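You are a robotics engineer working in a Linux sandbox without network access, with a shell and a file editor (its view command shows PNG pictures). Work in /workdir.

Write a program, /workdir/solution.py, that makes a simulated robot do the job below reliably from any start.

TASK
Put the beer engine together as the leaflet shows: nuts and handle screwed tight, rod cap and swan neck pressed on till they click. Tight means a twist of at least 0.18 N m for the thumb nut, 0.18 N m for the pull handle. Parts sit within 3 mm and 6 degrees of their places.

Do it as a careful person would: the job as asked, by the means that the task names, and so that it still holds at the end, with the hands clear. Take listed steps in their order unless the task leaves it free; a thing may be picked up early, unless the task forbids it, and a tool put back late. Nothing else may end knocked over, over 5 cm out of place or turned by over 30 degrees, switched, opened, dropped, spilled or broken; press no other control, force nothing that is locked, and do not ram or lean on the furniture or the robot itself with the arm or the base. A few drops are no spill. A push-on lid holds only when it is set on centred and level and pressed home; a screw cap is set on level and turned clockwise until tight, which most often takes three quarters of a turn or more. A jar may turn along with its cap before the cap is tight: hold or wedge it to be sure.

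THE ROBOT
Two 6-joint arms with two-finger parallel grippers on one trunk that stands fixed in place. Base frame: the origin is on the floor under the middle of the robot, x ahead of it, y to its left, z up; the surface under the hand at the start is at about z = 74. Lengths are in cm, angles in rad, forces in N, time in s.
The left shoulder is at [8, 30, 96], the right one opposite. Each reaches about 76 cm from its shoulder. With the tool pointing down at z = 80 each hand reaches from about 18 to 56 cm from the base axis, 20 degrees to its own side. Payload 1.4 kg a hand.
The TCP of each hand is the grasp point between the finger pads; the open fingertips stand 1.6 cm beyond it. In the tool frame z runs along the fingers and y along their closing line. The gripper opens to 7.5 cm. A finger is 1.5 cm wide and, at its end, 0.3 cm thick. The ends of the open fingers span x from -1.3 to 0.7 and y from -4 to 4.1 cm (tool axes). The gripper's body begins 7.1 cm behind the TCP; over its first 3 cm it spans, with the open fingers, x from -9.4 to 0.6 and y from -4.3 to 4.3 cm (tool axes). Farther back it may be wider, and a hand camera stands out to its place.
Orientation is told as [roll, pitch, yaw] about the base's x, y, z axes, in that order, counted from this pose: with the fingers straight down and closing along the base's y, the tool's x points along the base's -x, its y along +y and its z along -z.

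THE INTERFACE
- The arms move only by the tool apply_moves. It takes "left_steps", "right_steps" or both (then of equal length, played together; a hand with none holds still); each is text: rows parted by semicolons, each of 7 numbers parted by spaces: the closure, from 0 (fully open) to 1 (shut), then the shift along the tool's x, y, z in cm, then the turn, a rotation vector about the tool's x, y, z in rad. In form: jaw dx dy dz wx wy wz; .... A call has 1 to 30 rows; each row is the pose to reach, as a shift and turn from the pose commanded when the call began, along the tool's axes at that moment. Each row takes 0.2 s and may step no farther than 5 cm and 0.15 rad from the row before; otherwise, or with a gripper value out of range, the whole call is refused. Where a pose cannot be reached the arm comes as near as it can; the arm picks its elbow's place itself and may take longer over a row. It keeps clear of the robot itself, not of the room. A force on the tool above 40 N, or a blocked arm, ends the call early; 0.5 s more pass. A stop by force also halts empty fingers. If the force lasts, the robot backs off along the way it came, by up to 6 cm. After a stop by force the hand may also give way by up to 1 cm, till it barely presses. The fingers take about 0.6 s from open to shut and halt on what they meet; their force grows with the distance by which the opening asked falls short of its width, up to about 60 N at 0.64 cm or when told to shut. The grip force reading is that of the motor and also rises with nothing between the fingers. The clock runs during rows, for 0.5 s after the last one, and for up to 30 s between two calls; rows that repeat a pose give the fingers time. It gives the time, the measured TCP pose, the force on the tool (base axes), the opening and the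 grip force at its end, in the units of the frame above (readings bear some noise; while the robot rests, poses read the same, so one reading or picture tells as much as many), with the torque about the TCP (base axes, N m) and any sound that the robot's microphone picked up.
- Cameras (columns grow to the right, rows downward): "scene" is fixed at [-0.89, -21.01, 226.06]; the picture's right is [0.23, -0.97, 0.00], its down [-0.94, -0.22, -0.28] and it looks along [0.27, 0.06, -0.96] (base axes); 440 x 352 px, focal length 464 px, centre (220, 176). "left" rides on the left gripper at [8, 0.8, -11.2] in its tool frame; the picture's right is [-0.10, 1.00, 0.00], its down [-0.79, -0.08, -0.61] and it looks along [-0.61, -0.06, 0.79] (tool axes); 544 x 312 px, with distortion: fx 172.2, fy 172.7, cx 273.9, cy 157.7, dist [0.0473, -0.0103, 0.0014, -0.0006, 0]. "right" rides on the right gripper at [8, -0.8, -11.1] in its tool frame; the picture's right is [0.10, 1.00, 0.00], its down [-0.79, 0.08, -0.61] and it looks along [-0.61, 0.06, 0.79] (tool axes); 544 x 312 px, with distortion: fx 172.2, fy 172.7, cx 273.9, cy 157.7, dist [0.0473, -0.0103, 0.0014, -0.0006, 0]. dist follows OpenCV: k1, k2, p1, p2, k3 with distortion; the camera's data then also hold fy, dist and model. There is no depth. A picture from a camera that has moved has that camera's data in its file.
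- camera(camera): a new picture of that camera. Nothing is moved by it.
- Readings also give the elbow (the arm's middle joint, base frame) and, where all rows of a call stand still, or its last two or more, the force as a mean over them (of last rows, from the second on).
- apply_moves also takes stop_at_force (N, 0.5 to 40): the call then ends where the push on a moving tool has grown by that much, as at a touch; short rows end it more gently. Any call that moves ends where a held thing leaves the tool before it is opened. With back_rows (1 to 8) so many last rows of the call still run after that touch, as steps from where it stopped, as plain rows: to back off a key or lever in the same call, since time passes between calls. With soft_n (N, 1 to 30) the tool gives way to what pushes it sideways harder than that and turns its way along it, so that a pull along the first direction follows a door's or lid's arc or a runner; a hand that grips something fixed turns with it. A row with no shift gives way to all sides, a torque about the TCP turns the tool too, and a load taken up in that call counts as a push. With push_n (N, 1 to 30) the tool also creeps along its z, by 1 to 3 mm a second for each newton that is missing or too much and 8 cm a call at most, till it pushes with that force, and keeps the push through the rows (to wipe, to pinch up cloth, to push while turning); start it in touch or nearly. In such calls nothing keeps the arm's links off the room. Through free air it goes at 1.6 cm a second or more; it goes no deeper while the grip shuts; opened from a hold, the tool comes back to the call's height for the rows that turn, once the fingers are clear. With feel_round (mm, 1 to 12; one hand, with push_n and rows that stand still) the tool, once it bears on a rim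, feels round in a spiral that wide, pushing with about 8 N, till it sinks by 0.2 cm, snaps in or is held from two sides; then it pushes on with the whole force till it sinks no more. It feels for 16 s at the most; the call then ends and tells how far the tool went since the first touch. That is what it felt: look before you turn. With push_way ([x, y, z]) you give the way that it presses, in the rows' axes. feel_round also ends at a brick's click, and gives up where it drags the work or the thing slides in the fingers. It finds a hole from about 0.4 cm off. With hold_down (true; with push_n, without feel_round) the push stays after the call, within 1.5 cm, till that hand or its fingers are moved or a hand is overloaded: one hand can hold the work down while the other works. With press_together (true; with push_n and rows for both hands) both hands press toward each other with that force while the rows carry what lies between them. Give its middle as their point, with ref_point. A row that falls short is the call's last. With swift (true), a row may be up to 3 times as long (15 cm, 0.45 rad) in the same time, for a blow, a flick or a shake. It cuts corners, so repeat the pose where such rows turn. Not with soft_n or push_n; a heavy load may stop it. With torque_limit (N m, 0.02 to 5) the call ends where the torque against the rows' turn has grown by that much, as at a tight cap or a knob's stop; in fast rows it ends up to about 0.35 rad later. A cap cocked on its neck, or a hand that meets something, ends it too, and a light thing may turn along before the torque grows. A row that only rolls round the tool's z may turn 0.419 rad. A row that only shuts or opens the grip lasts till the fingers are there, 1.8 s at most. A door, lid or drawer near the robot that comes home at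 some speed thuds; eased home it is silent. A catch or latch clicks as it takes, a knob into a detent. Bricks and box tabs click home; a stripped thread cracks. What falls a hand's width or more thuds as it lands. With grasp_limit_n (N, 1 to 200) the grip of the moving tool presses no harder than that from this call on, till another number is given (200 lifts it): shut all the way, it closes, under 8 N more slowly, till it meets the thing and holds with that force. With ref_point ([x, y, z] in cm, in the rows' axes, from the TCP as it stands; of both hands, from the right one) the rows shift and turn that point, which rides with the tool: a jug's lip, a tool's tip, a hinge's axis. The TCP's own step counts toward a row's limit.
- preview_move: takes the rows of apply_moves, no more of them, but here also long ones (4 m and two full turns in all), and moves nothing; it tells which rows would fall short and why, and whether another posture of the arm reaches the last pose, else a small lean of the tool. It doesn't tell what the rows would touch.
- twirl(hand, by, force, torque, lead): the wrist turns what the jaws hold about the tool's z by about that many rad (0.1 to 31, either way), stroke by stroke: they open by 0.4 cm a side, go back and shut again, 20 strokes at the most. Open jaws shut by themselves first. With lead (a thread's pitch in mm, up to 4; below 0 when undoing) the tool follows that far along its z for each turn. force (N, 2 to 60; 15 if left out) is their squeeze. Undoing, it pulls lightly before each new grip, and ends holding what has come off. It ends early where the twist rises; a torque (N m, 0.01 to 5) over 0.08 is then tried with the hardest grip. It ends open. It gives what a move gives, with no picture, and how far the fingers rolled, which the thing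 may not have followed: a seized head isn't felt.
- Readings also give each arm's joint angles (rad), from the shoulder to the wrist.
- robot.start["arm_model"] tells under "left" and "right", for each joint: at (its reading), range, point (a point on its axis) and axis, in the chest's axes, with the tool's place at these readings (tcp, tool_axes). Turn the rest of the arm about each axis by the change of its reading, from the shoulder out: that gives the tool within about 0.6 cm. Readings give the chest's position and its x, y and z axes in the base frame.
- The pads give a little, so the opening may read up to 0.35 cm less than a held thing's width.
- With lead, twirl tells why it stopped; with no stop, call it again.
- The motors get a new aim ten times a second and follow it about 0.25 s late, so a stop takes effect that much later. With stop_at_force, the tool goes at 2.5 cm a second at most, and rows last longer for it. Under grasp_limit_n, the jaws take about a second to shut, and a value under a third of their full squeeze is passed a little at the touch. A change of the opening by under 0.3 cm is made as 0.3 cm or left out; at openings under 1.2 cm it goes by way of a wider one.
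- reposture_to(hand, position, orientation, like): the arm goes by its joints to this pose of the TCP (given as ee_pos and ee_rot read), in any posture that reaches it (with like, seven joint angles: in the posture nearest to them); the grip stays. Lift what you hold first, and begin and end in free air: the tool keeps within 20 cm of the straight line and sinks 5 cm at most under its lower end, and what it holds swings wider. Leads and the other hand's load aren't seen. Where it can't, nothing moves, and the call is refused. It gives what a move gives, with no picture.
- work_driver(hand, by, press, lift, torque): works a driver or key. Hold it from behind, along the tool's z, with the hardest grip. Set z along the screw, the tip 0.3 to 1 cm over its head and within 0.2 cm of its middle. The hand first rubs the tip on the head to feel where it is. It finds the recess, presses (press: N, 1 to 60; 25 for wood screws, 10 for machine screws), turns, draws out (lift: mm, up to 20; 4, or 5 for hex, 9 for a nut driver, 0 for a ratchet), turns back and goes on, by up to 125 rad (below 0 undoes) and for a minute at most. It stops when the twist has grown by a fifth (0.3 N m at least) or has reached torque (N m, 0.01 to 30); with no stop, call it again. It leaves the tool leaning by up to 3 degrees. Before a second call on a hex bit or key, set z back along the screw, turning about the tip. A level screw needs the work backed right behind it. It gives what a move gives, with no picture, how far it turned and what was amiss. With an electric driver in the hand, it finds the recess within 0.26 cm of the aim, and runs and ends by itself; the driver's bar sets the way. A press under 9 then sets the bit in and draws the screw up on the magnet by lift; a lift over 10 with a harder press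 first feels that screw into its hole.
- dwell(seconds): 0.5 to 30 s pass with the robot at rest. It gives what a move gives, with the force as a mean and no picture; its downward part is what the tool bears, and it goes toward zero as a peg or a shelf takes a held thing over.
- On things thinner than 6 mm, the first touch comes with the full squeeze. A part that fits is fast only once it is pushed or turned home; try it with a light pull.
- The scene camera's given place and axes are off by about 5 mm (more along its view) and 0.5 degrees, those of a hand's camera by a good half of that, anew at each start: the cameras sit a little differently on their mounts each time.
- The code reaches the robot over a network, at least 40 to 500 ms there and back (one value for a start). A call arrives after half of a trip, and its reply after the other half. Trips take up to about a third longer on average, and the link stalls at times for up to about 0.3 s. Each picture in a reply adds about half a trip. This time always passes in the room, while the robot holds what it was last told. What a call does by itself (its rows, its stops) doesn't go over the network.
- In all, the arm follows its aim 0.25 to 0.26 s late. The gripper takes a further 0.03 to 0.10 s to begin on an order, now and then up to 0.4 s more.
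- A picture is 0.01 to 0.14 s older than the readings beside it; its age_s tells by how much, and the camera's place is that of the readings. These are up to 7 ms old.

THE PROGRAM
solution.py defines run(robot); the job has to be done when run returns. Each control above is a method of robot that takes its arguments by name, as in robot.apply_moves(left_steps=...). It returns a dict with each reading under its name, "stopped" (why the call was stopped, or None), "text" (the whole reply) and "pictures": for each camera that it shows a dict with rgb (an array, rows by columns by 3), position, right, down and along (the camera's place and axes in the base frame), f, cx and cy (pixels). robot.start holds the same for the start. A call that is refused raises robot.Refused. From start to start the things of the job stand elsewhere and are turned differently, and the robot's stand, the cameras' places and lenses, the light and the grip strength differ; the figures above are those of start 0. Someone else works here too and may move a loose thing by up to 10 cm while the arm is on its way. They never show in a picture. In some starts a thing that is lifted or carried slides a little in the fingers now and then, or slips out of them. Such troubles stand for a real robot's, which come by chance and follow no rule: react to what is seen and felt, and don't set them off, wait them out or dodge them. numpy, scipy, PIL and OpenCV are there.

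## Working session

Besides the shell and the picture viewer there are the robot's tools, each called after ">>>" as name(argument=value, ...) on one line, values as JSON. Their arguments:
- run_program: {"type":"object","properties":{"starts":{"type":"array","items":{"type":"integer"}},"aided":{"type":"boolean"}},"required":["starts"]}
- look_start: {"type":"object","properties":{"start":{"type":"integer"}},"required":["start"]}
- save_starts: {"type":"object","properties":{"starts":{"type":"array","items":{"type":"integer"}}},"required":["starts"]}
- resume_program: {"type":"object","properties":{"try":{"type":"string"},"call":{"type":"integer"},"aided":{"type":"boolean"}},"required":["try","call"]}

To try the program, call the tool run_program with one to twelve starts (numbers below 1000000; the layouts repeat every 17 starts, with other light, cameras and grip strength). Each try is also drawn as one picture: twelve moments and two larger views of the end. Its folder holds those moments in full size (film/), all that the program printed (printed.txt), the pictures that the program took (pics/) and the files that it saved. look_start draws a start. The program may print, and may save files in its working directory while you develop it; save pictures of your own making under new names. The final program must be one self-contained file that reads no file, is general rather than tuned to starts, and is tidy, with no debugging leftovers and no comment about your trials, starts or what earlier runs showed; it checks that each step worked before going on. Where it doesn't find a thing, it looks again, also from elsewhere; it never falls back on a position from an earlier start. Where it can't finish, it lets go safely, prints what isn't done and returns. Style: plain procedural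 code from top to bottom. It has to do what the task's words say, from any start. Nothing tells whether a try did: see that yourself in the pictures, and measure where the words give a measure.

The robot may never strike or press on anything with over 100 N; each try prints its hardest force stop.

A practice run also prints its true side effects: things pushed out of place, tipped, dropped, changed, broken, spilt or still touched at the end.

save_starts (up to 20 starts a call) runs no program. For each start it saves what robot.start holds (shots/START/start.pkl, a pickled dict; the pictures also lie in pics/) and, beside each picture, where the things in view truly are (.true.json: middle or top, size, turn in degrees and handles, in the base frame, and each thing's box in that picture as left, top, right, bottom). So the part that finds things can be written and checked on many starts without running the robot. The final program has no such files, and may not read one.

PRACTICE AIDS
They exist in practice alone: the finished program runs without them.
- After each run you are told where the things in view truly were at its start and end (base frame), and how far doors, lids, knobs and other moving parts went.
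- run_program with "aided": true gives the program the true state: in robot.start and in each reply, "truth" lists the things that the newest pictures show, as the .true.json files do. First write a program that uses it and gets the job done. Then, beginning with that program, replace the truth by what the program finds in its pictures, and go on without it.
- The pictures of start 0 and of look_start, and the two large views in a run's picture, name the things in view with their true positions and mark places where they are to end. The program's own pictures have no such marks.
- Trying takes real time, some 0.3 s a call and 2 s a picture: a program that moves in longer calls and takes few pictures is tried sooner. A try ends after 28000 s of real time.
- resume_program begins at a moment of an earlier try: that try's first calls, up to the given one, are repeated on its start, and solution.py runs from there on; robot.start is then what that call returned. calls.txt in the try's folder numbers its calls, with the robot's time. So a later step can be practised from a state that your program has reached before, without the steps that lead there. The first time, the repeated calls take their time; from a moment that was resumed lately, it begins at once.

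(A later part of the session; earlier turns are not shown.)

View /workdir/tmp/m1.png

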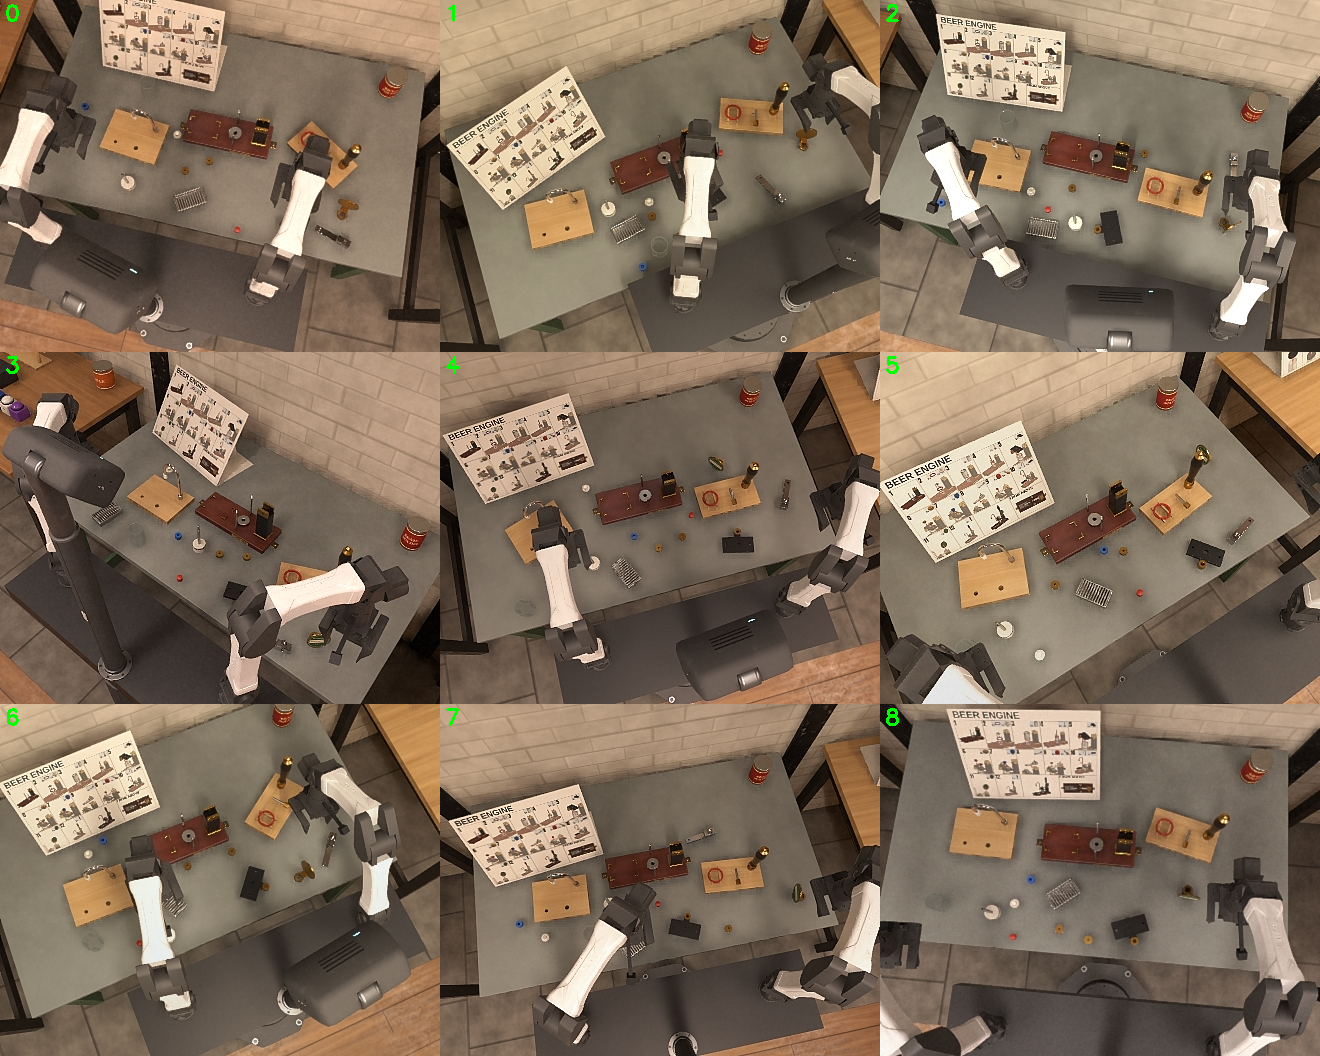

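View /workdir/tmp/m2.png

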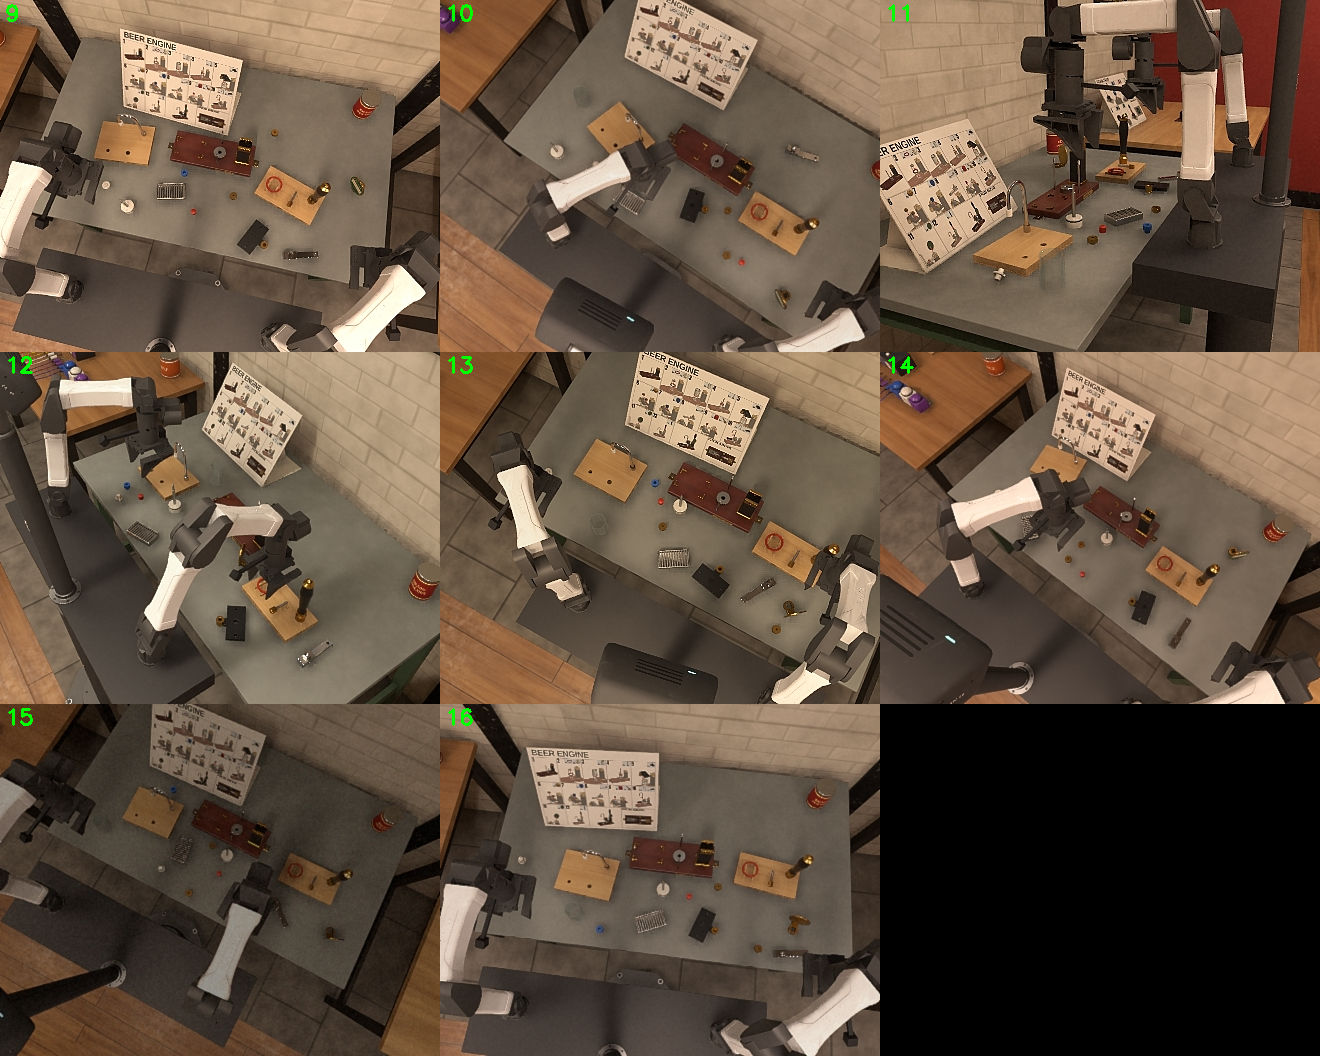

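View /workdir/tmp/scene8.png

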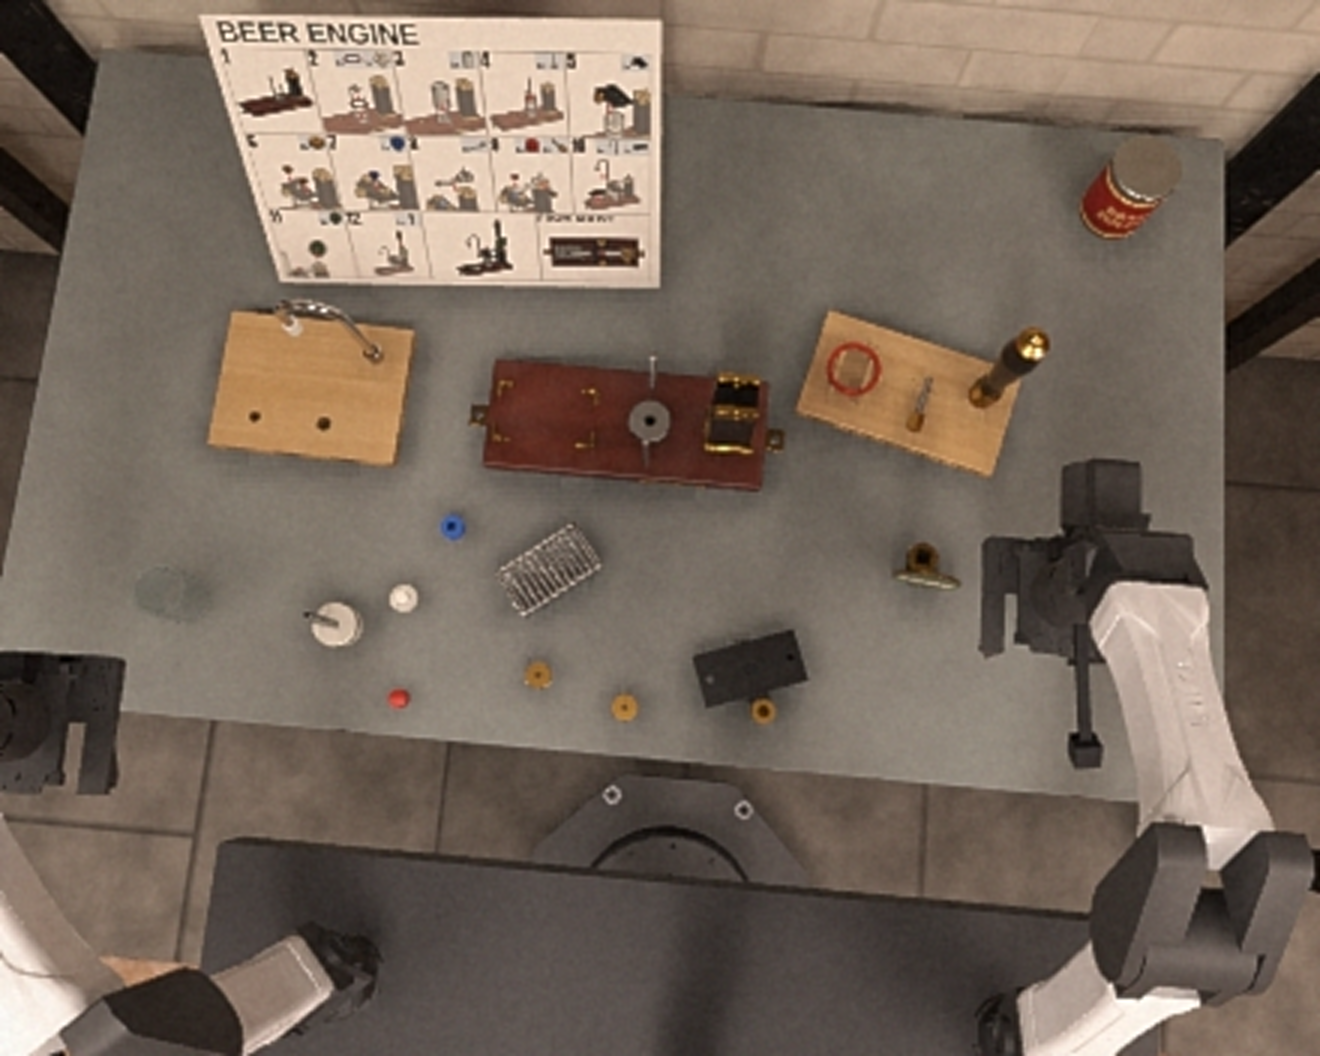

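View /workdir/tmp/scene11.png

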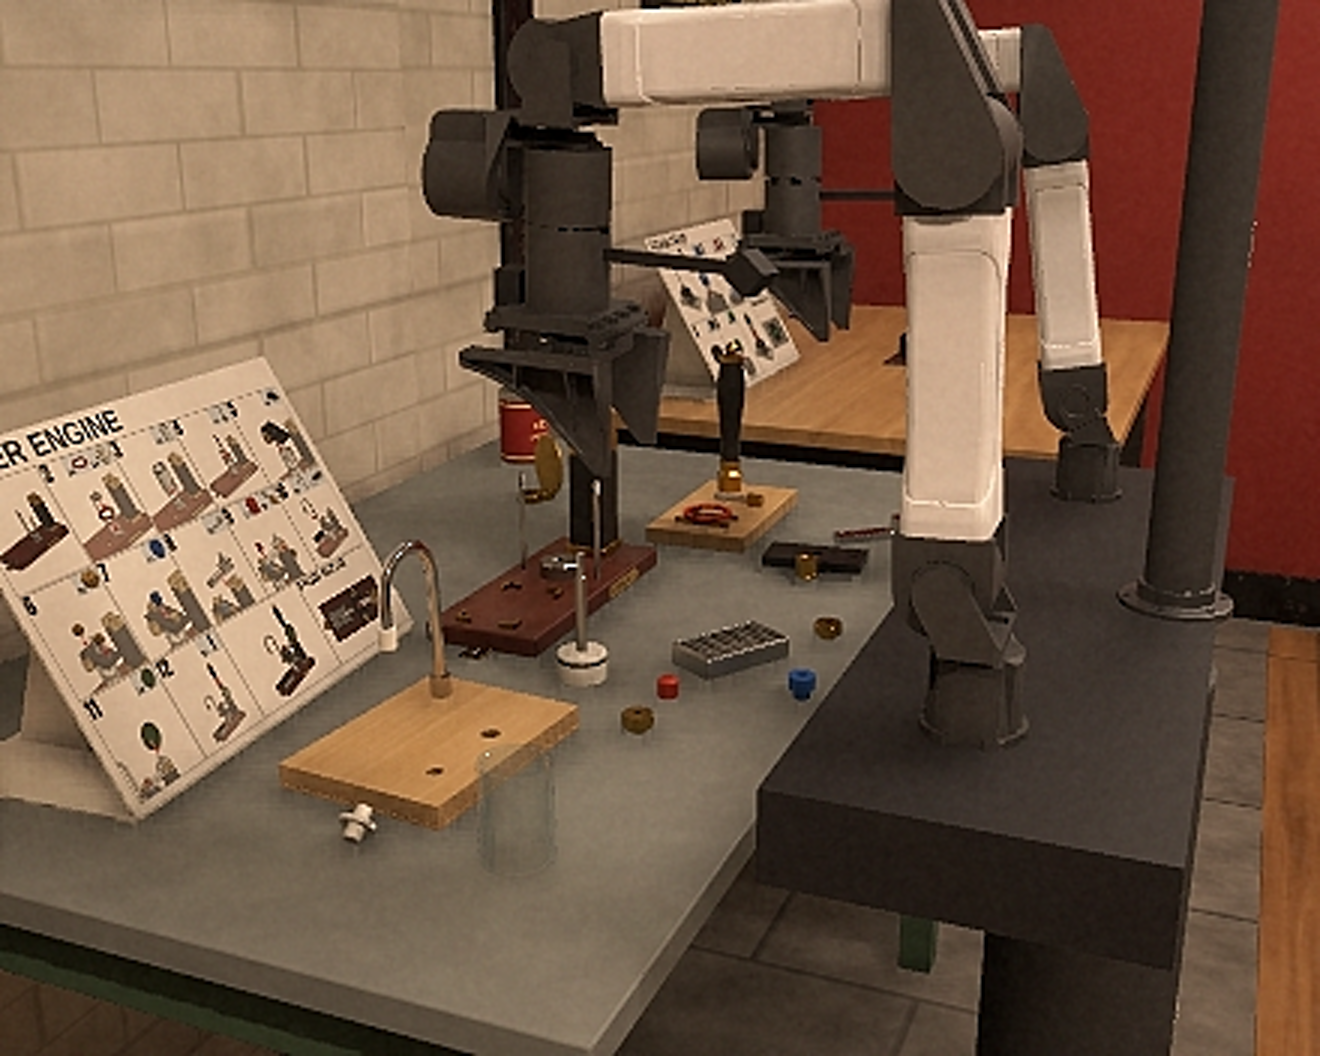

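```bash
cd /workdir; cat > tmp/basepos.py <<'E'
import pickle,cv2,numpy as np,json
def ray(p,u,v):
    d=p['along']+p['right']*(u-p['cx'])/p['f']+p['down']*(v-p['cy'])/p['f']; return d
def proj(p,P):
    d=P-p['position']; z=d@p['along']
    return p['cx']+p['f']*(d@p['right'])/z,p['cy']+p['f']*(d@p['down'])/z
ims=[]
for s in range(17):
    d=pickle.load(open(f'shots/{s}/start.pkl','rb'));p=d['pictures']['scene']
    X,Y=np.meshgrid(np.arange(100,10,-.3),np.arange(75,-75,-.3),indexing='ij')
    P=np.stack([X,Y,np.full_like(X,76)],-1)
    u,v=proj(p,P)
    o=cv2.remap(p['rgb'][:,:,::-1],u.astype('f4'),v.astype('f4'),cv2.INTER_CUBIC)
    for y in (30,-30):
        for r in (48.6,60): cv2.circle(o,(int((75-y)/.3),int((100-6)/.3)),int(r/.3),(0,255,0),1)
    cv2.putText(o,str(s),(5,20),0,0.7,(0,255,0),2)
    ims.append(o)
ims.append(np.zeros_like(ims[0]))
cv2.imwrite('tmp/m1.png',np.vstack([np.hstack(ims[i*3:i*3+3]) for i in range(3)]))
cv2.imwrite('tmp/m2.png',np.vstack([np.hstack(ims[i*3:i*3+3]) for i in range(3,6)]))
E
python3 tmp/basepos.py
```

```text
(no output)
```

View /workdir/tmp/m1.png

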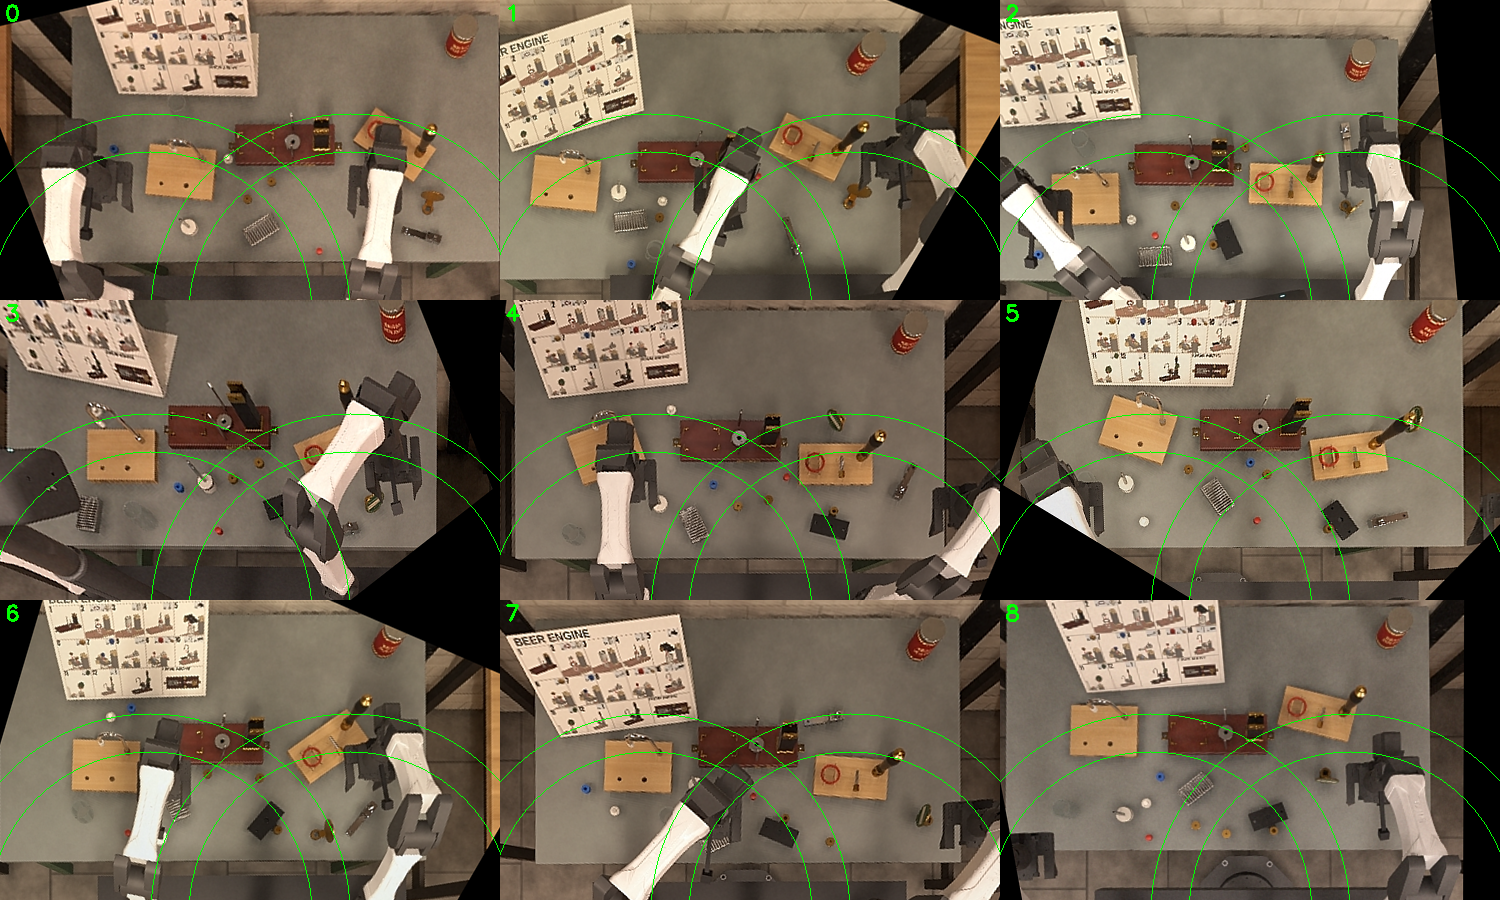

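View /workdir/tmp/m2.png

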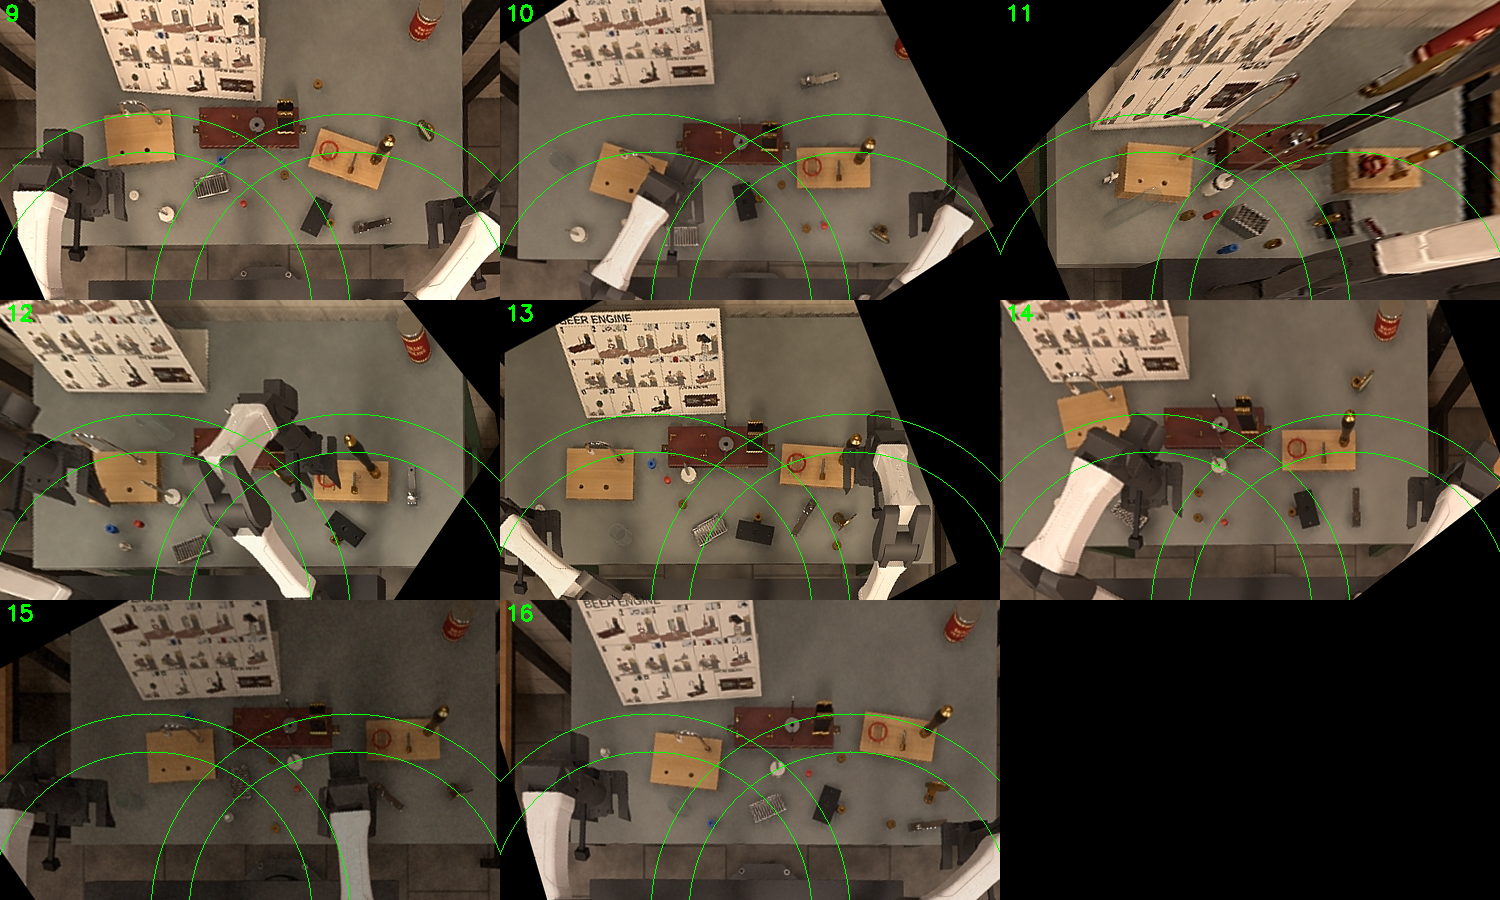

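```bash
mkdir -p /workdir/dev && cd /workdir && cat > dev/explib.py <<'E'
import numpy as np, pickle, time, os
from scipy.spatial.transform import Rotation as Rot
R0 = np.diag([-1., 1., -1.])
def rpy(r): return Rot.from_euler('xyz', r).as_matrix() @ R0
def rv(v): return Rot.from_rotvec(v).as_matrix()
def logr(R): return Rot.from_matrix(R).as_rotvec()
def tool(yaw, tilt, roll=0.):
    return rv([0,0,np.radians(yaw)]) @ rv([0,-np.radians(tilt),0]) @ R0 @ rv([0,0,np.radians(roll)])
class X: pass
S = X()
def init(robot):
    S.robot = robot; S.last = robot.start; S.log=[]
    S.cmd = {h: meas(h) for h in ('left','right')}
    S.jaw = {'left':0., 'right':0.}
def meas(h):
    return np.array(S.last[h+'_ee_pos'],float), rpy(S.last[h+'_ee_rot'])
def call(name, **k):
    t=time.time()
    r = getattr(S.robot,name)(**k)
    if 'left_ee_pos' in r: S.last = r
    S.log.append((name,k,r,time.time()-t))
    return r
def move(h, p, R, jaw=None, step=4., rstep=.13, hold=0, **k):
    p0,Q0 = S.cmd[h]
    if jaw is not None: S.jaw[h]=jaw
    d = np.array(p,float)-p0; w = logr(Q0.T@R)
    n = int(max(1,np.ceil(np.linalg.norm(d)/step),np.ceil(np.linalg.norm(w)/rstep)))
    rows=[(S.jaw[h],*(Q0.T@d*i/n),*(w*i/n)) for i in list(range(1,n+1))+[n]*hold]
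    r = call('apply_moves', **{h+'_steps':'; '.join(' '.join('%.4f'%x for x in row) for row in rows)}, **k)
    S.cmd[h]=(np.array(p,float),R)
    if r['stopped']:
        print('STOP',r['stopped']); S.cmd[h]=meas(h)
    return r
CAM={'left':np.array([8,.8,-11.2]),'right':np.array([8,-.8,-11.1])}
def camto(h,c,R,**k):
    return move(h,np.array(c)-R@CAM[h],R,**k)
def dump(name='log.pkl'):
    pickle.dump(S.log,open(name,'wb'))
E
cat > dev/e1.py <<'E'
def run(robot):
    init(robot)
    print(os.getcwd(), os.listdir('.'), [a for a in dir(robot) if a[0]!='_'])
    r=move('left',[35,30,110],tool(0,45))
    print(r['text']); print(r.keys(), r['pictures'].keys())
    r=call('camera',camera='left'); print(r['text'], r.keys())
    for c,yaw,tilt in [((48,38,108),0,30),((54,46,108),0,25),((54,30,108),0,25)]:
        r=camto('left',c,tool(yaw,tilt)); print(r['text'])
        r=call('camera',camera='left')
    for l in S.log: print(l[0],l[3])
    dump()
E
cat dev/explib.py dev/e1.py > solution.py
```

```text
(no output)
```

>>> run_program(starts=[7], aided=true)

```text
start 7: the program ran to its end; ended at 8 s after 8 calls; force stops 0; side effects: none; picture: runs/003_start7/film.png
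truly, at the start (base frame, cm): inlet poppet middle [37.8, 40.2, 75.3], turned -104.0 degrees; sealing ring middle [48.2, -24.5, 77.0], turned -95.0 degrees; pump cylinder middle [35.3, 23.3, 77.7], turned 136.0 degrees; piston middle [45.3, 15.7, 80.0], turned -88.0 degrees; cylinder head middle [32.5, -9.8, 75.3], turned 156.0 degrees; gland bush middle [44.4, 48.8, 75.1], turned 139.0 degrees; rocker arm middle [65.4, -22.9, 76.6], turned -81.0 degrees; pivot pin middle [46.3, -32.3, 76.8], turned -95.0 degrees; drip catcher middle [29.1, 9.4, 75.0], turned -64.0 degrees; pump clip middle [34.9, -53.5, 78.2], turned 164.0 degrees; thumb nut middle [46.4, 3.2, 74.8], turned -93.0 degrees; thumb nut middle [28.3, -24.7, 74.8], turned -75.0 degrees; rod cap middle [42.2, -1.5, 74.9], turned -59.0 degrees; swan neck middle [55.0, 29.9, 82.6], turned -92.0 degrees; pull handle middle [49.0, -38.6, 85.5], turned -95.0 degrees; peg board middle [47.6, -30.9, 75.7], turned -95.0 degrees
truly, at the end (base frame, cm): sealing ring middle [48.2, -24.5, 77.0], turned -95.0 degrees; pump cylinder middle [35.3, 23.3, 77.7], turned 136.0 degrees; piston middle [45.3, 15.7, 80.0], turned -88.0 degrees; cylinder head middle [32.5, -9.8, 75.3], turned 156.0 degrees; gland bush middle [44.4, 48.8, 75.1], turned 139.0 degrees; rocker arm middle [65.4, -22.9, 76.6], turned -81.0 degrees; pivot pin middle [46.3, -32.3, 76.8], turned -95.0 degrees; drip catcher middle [29.1, 9.4, 75.0], turned -64.0 degrees; pump clip middle [34.9, -53.5, 78.2], turned 164.0 degrees; thumb nut middle [46.4, 3.2, 74.8], turned -93.0 degrees; thumb nut middle [28.3, -24.7, 74.8], turned -75.0 degrees; rod cap middle [42.2, -1.5, 74.9], turned -59.0 degrees; swan neck middle [55.0, 29.9, 82.6], turned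 -92.0 degrees; pull handle middle [49.0, -38.6, 85.5], turned -95.0 degrees; leaflet middle [72.6, 37.2, 87.3], turned -83.0 degrees; parts block middle [51.1, 33.1, 75.0], turned -92.0 degrees
t take that pose from this posture; short by 2.2 cm and 0.017 rad)
right_ee_pos: [24.82, -47.77, 102.99]
right_ee_rot: [-0.011, 0.0, -0.006]
right_force: [-0.1, -0.3, -0.4]
right_torque: [0.02, 0.03, 0.01]
right_width: 7.5
right_finger_force: 0.0
right_joint angles: [-0.651, 0.087, 0.0, 1.534, 1.513, 1.58, -0.646]
right_elbow: [9.39, -32.59, 122.31]
left joints allow a turn about the tool's z of: [0.175, -0.524]
chest position: [0.01, -0.0, 96.0]
chest axes: [[1.0, 0.0, 0.0], [0.0, 1.0, 0.0], [0.0, 0.0, 1.0]]
t: 5.7
left_ee_pos: [58.44, 36.64, 102.86]
left_ee_rot: [0.002, -0.546, 0.002]
left_force: [-1.0, 0.2, -0.9]
left_torque: [-0.01, -0.01, 0.0]
left_width: 7.5
left_finger_force: 0.0
left_joint angles: [-0.138, 0.92, 0.0, 0.318, 1.361, 1.501, -0.117]
left_elbow: [28.79, 33.2, 112.01]
left hand out of reach, approached as far as the arm can: row 1 (row 1: the arm can't take that pose from this posture; short by 3.2 cm and 0.035 rad)
right_ee_pos: [24.82, -47.77, 102.99]
right_ee_rot: [-0.011, 0.0, -0.004]
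right_force: [-0.6, 0.1, 0.5]
right_torque: [-0.01, 0.03, 0.02]
right_width: 7.5
right_finger_force: 0.2
right_joint angles: [-0.649, 0.087, 0.0, 1.534, 1.513, 1.58, -0.646]
right_elbow: [9.39, -32.59, 122.31]
left joints allow a turn about the tool's z of: [0.175, -0.524]
chest position: [0.01, -0.0, 96.0]
chest axes: [[1.0, 0.0, 0.0], [0.0, 1.0, 0.0], [0.0, 0.0, 1.0]]
t: 7.7
left_ee_pos: [58.34, 21.87, 102.57]
left_ee_rot: [0.0, -0.545, -0.002]
left_force: [-0.7, 0.3, 0.1]
left_torque: [-0.02, -0.02, -0.02]
left_width: 7.5
left_finger_force: 0.1
left_joint angles: [0.169, 0.927, 0.0, 0.316, 1.36, 1.658, 0.143]
left_elbow: [28.8, 26.09, 111.91]
left hand out of reach, approached as far as the arm can: row 5 (row 5: the arm can't take that pose from this posture; short by 1.2 cm and 0.0 rad)
right_ee_pos: [24.82, -47.77, 102.99]
right_ee_rot: [-0.011, 0.0, -0.004]
right_force: [-0.4, 0.1, 0.2]
right_torque: [-0.01, 0.01, -0.01]
right_width: 7.5
right_finger_force: 0.2
right_joint angles: [-0.649, 0.087, 0.0, 1.534, 1.513, 1.58, -0.646]
right_elbow: [9.39, -32.59, 122.31]
left joints allow a turn about the tool's z of: [2.269, -1.92]
chest position: [0.01, -0.0, 96.0]
chest axes: [[1.0, 0.0, 0.0], [0.0, 1.0, 0.0], [0.0, 0.0, 1.0]]
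apply_moves 1.5964367389678955
camera 0.7255229949951172
apply_moves 1.8587334156036377
camera 0.5635702610015869
apply_moves 0.812755823135376
camera 0.6508936882019043
apply_moves 1.4917683601379395
camera 0.5364651679992676
```

```bash
cd /workdir; ls -R runs/003_start7; head -50 runs/003_start7/printed.txt | cut -c1-700; cat runs/003_start7/calls.txt
```

```text
runs/003_start7:
calls.txt
film
film.png
log.pkl
pics
printed.txt
solution.py

runs/003_start7/film:
00_0s.png
01_0s.png
02_0s.png
03_6s.png
04_6s.png
05_6s.png
06_6s.png
07_6s.png
08_6s.png
09_8s.png
10_8s.png
11_8s.png

runs/003_start7/pics:
000_left.json
000_left.png
000_right.json
000_right.png
000_scene.json
000_scene.png
002_left.json
002_left.png
004_left.json
004_left.png
007_left.json
007_left.png
009_left.json
009_left.png
/workdir/runs/003_start7 ['.link', 'solution.py', 'printed.txt', 'pics'] ['Refused', 'start']
t: 2.0
left_ee_pos: [34.86, 30.07, 109.94]
left_ee_rot: [0.006, -0.784, -0.005]
left_force: [1.6, -1.3, 2.8]
left_torque: [0.0, 0.03, 0.01]
left_width: 7.5
left_finger_force: 0.1
left_joint angles: [-0.003, -0.4, 0.0, 1.813, 0.942, 1.569, -0.007]
left_elbow: [-2.3, 30.0, 120.3]
right_ee_pos: [24.82, -47.77, 102.99]
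right_ee_rot: [-0.011, 0.0, -0.004]
right_force: [0.0, -0.6, 0.5]
right_torque: [0.01, 0.03, -0.01]
right_width: 7.5
right_finger_force: 0.0
right_joint angles: [-0.649, 0.087, 0.0, 1.534, 1.513, 1.58, -0.646]
right_elbow: [9.39, -32.59, 122.31]
left joints allow a turn about the tool's z of: [2.094, -2.094]
chest position: [0.01, -0.0, 96.0]
chest axes: [[1.0, 0.0, 0.0], [0.0, 1.0, 0.0], [0.0, 0.0, 1.0]]
dict_keys(['stopped', 'text', 't', 'left_ee_pos', 'left_ee_rot', 'left_force', 'left_torque', 'left_width', 'left_finger_force', 'left_joint angles', 'left_elbow', 'right_ee_pos', 'right_ee_rot', 'right_force', 'right_torque', 'right_width', 'right_finger_force', 'right_joint angles', 'right_elbow', "left joints allow a turn about the tool's z of", 'chest position', 'chest axes', 'truth', 'pictures']) dict_keys([])
taken dict_keys(['stopped', 'text', 'taken', 'truth', 'pictures'])
t: 4.5
left_ee_pos: [58.41, 36.57, 102.74]
left_ee_rot: [0.0, -0.543, 0.002]
left_force: [-2.6, 0.0, -0.7]
left_torque: [0.03, -0.03, 0.01]
left_width: 7.5
left_finger_force: 0.1
left_joint angles: [-0.136, 0.916, 0.0, 0.328, 1.358, 1.503, -0.115]
left_elbow: [28.7, 33.12, 112.09]
left hand out of reach, approached as far as the arm can: row 7 (row 7: the arm can't take that pose from this posture; short by 2.2 cm and 0.017 rad)
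right_ee_pos: [24.82, -47.77, 102.99]
right_ee_rot: [-0.011, 0.0, -0.006]
right_force: [-0.1, -0.3, -0.4]
right_torque: [0.02, 0.03, 0.01]
right_width: 7.5
right_finger_force: 0.0
right_joint angles: [-0.651, 0.087, 0.0, 1.534, 1.513, 1.58, -0.646]
right_elbow: [9.39, -32.59, 122.31]
left joints allow a turn about the tool's z of: [0.175, -0.524]
chest position: [0.01, -0.0, 96.0]
chest axes: [[1.0, 0.0, 0.0], [0.0, 1.0, 0.0], [0.0, 0.0, 1.0]]
t: 5.7
left_ee_pos: [58.44, 36.64, 102.86]
left_ee_rot: [0.002, -0.546, 0.002]
left_force: [-1.0, 0.2, -0.9]
left_torque: [-0.01, -0.01, 0.0]
left_width: 7.5
1 2.0 s apply_moves
2 2.2 s camera
3 4.5 s apply_moves
4 4.7 s camera
5 5.7 s apply_moves
6 5.9 s camera
7 7.7 s apply_moves
8 7.9 s camera
```

View /workdir/runs/003_start7/film.png

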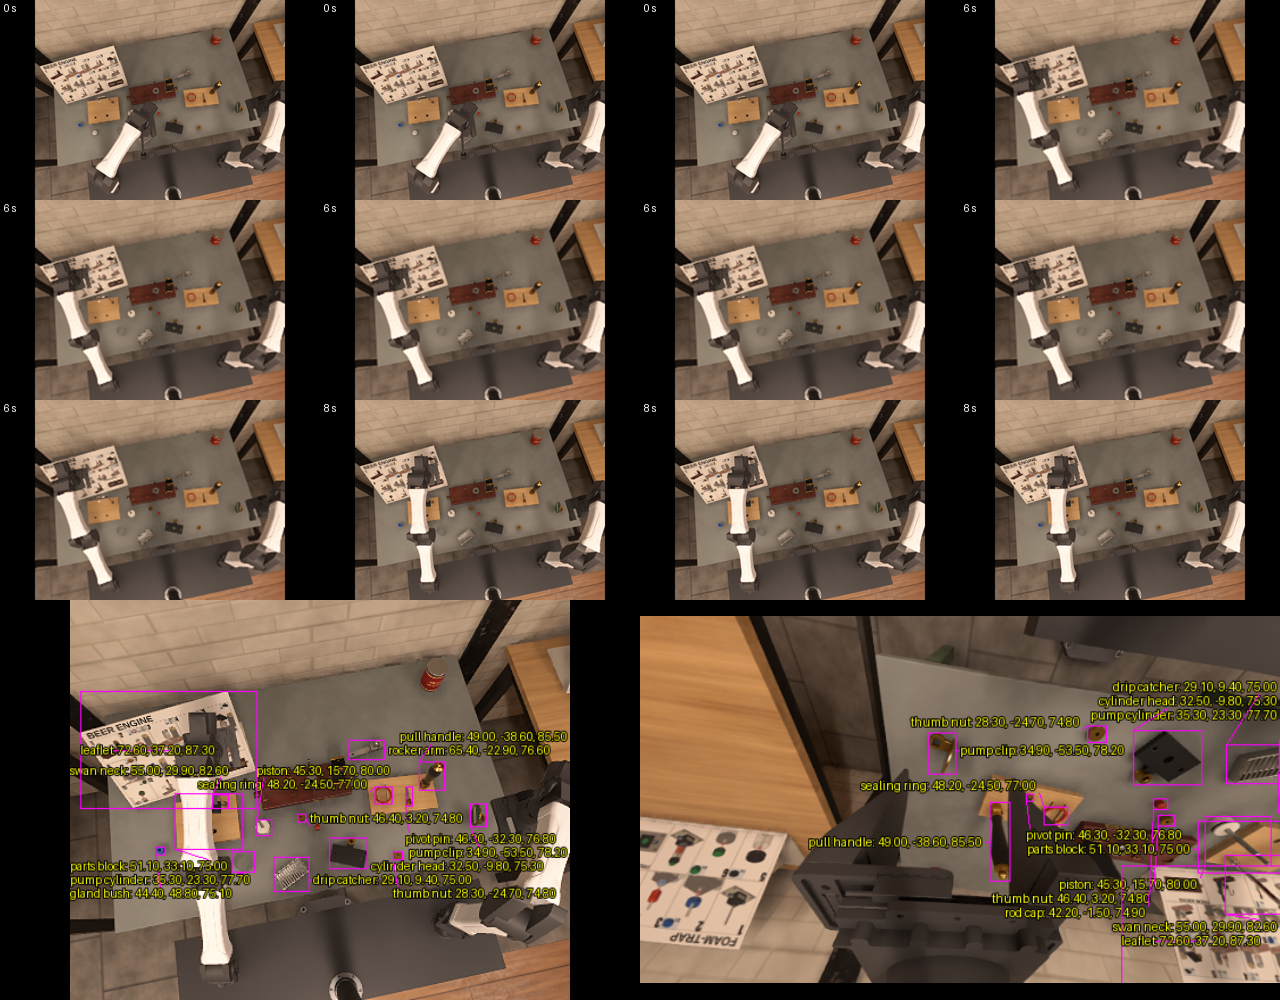

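```bash
cd /workdir; cat > dev/v.py <<'E'
#!/usr/bin/env python3
# usage: v.py out scale cols files...  (rotates hand pictures by 180 unless NOROT)
import sys,cv2,numpy as np,os
out,sc,cols=sys.argv[1],float(sys.argv[2]),int(sys.argv[3])
ims=[]
crop=os.environ.get('CROP')
for f in sys.argv[4:]:
    im=cv2.imread(f)
    if crop:
        a,b,c,d=map(int,crop.split(',')); im=im[b:d,a:c]
    if ('left' in f or 'right' in f) and not os.environ.get('NOROT'): im=im[::-1,::-1]
    g=float(os.environ.get('GAMMA',1)); im=(255*(im/255.)**g).astype('u1')
    im=cv2.resize(im,None,fx=sc,fy=sc,interpolation=cv2.INTER_CUBIC)
    cv2.putText(im,os.path.basename(f)[:-4],(3,14),0,0.5,(0,255,0),1)
    ims.append(im)
h=max(i.shape[0] for i in ims);w=max(i.shape[1] for i in ims)
ims=[cv2.copyMakeBorder(i,0,h-i.shape[0],0,w-i.shape[1],0) for i in ims]
while len(ims)%cols: ims.append(np.zeros_like(ims[0]))
cv2.imwrite(out,np.vstack([np.hstack(ims[i:i+cols]) for i in range(0,len(ims),cols)]))
E
python3 dev/v.py tmp/a.png 1.5 2 runs/003_start7/pics/00[2479]_left.png
```

```text
(no output)
```

View /workdir/tmp/a.png

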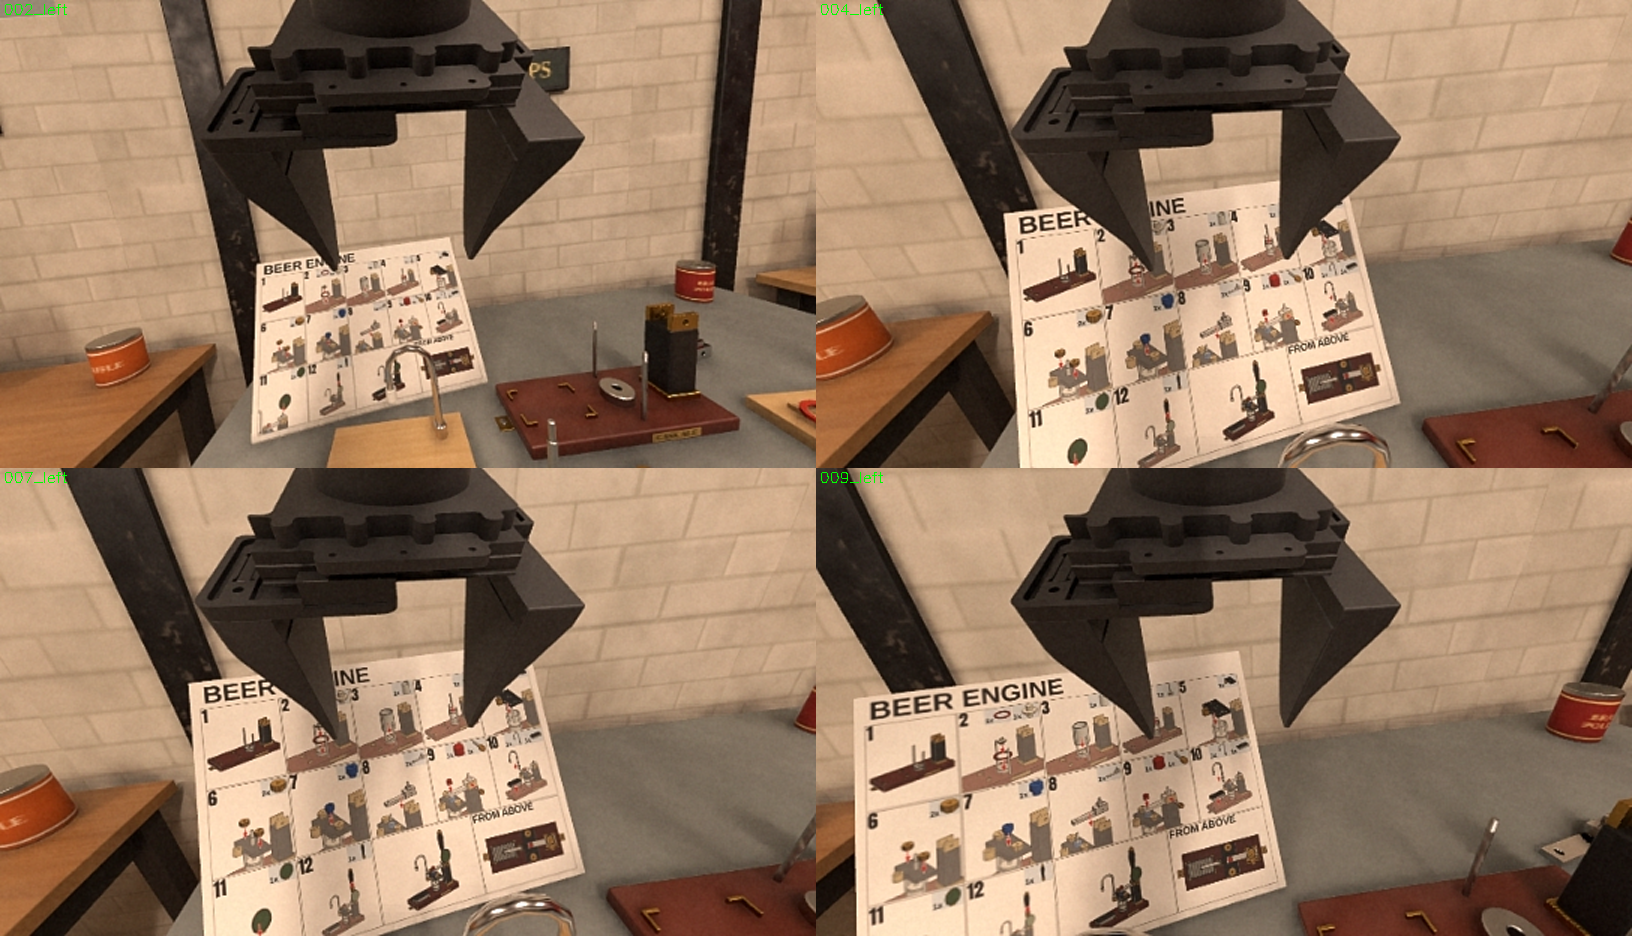

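```bash
cd /workdir; python3 - <<'E'
import pickle
L=pickle.load(open('runs/003_start7/log.pkl','rb'))
print(L[3][2]['text'])
for t in L[3][2]['truth']: print(t)
print({k:v for k,v in L[3][2]['pictures']['left'].items() if k!='rgb'})
E
```

```text
taken
{'name': 'inlet poppet', 'centre': [37.8, 40.2, 75.3], 'size': [2.8, 2.8, 2.7], 'yaw': -104.0, 'tilt': 0, 'foot_top_z': [74.0, 76.7]}
{'name': 'sealing ring', 'centre': [48.2, -24.5, 77.0], 'size': [5.8, 5.8, 0.5], 'yaw': -95.0, 'tilt': 0, 'foot_top_z': [76.8, 77.3]}
{'name': 'pump cylinder', 'centre': [35.3, 23.3, 77.7], 'size': [5.4, 5.4, 7.5], 'yaw': 136.0, 'tilt': 0, 'foot_top_z': [74.0, 81.5]}
{'name': 'piston', 'centre': [45.3, 15.7, 80.0], 'size': [4.5, 4.5, 12.0], 'yaw': -88.0, 'tilt': 0, 'foot_top_z': [74.0, 86.0]}
{'name': 'cylinder head', 'centre': [32.5, -9.8, 75.3], 'size': [8.6, 11.0, 2.6], 'yaw': 156.0, 'tilt': 0, 'foot_top_z': [74.0, 76.6]}
{'name': 'gland bush', 'centre': [44.4, 48.8, 75.1], 'size': [2.4, 2.4, 2.2], 'yaw': 139.0, 'tilt': 0, 'foot_top_z': [74.0, 76.2]}
{'name': 'rocker arm', 'centre': [65.4, -22.9, 76.6], 'size': [11.9, 2.4, 5.2], 'yaw': -81.0, 'tilt': 0, 'foot_top_z': [74.0, 79.1]}
{'name': 'pivot pin', 'centre': [46.3, -32.3, 76.8], 'size': [1.8, 1.6, 6.2], 'yaw': -95.0, 'tilt': 90, 'foot_top_z': [76.0, 77.6]}
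{'name': 'drip catcher', 'centre': [29.1, 9.4, 75.0], 'size': [10.0, 5.6, 2.0], 'yaw': -64.0, 'tilt': 0, 'foot_top_z': [74.0, 76.0]}
{'name': 'pump clip', 'centre': [34.9, -53.5, 78.2], 'size': [7.0, 4.7, 8.4], 'yaw': 164.0, 'tilt': 0, 'foot_top_z': [74.0, 82.4]}
{'name': 'thumb nut', 'centre': [46.4, 3.2, 74.8], 'size': [2.6, 2.6, 1.6], 'yaw': -93.0, 'tilt': 0, 'foot_top_z': [74.0, 75.6]}
{'name': 'thumb nut', 'centre': [28.3, -24.7, 74.8], 'size': [2.6, 2.6, 1.6], 'yaw': -75.0, 'tilt': 0, 'foot_top_z': [74.0, 75.6]}
{'name': 'rod cap', 'centre': [42.2, -1.5, 74.9], 'size': [1.9, 1.9, 1.8], 'yaw': -59.0, 'tilt': 0, 'foot_top_z': [74.0, 75.8]}
{'name': 'swan neck', 'centre': [55.0, 29.9, 82.6], 'size': [8.0, 1.8, 16.6], 'yaw': -92.0, 'tilt': 3, 'foot_top_z': [74.2, 91.1]}
{'name': 'pull handle', 'centre': [49.0, -38.6, 85.5], 'size': [3.7, 3.7, 19.0], 'yaw': -95.0, 'tilt': 0, 'foot_top_z': [76.0, 95.0]}
{'name': 'leaflet', 'centre': [72.6, 37.2, 87.3], 'size': [42.0, 19.3, 26.5], 'yaw': -83.0, 'tilt': 0, 'foot_top_z': [74.0, 100.5]}
{'position': array([ 45.86,  37.33, 108.24]), 'right': array([0.0817, 0.9954, 0.0502]), 'down': array([ 0.3538, -0.076 ,  0.9323]), 'along': array([ 0.9318, -0.0584, -0.3584]), 'f': 172.2, 'cx': 273.9, 'cy': 157.7, 'fy': 172.7, 'dist': array([ 0.0473, -0.0103,  0.0014, -0.0006,  0.    ]), 'model': 'radial', 'age_s': 0.097}
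```

```bash
cd /workdir; cat > dev/e1.py <<'E'
def run(robot):
    init(robot)
    r=move('left',[40,30,112],tool(0,55))
    a=np.radians(7); ex=np.array([np.cos(a),np.sin(a),0]); ey=np.array([-np.sin(a),np.cos(a),0]); ez=np.array([0,0,1.])
    t=np.radians(63); o=np.array([72.6,37.2,74])-9.65*ex
    up=ex*np.cos(t)+ez*np.sin(t); n=-ex*np.sin(t)+ez*np.cos(t)
    for s,ys in ((28,(16,8,0,-8,-16)),(21,(-16,-8,0,8,16)),):
        for y in ys:
            p=o+s*up+y*ey+4*n
            yaw=np.degrees(np.arctan2(p[1]-30,p[0]-6))*.5+3
            r=move('left',p,tool(yaw,66),hold=1); print(s,y,p,r['left_ee_pos'],'out of reach' in r['text'])
            call('camera',camera='left')
    for y in (13,-15):
        for s in (22,12,22):
            p=o+s*up+y*ey+4*n
            r=move('left',p,tool(12 if y>0 else -5,55),hold=1); print(s,y,p,r['left_ee_pos'],'out of reach' in r['text'])
            if s==12: call('camera',camera='left')
    dump()
E
cat dev/explib.py dev/e1.py > solution.py
```

```text
(no output)
```

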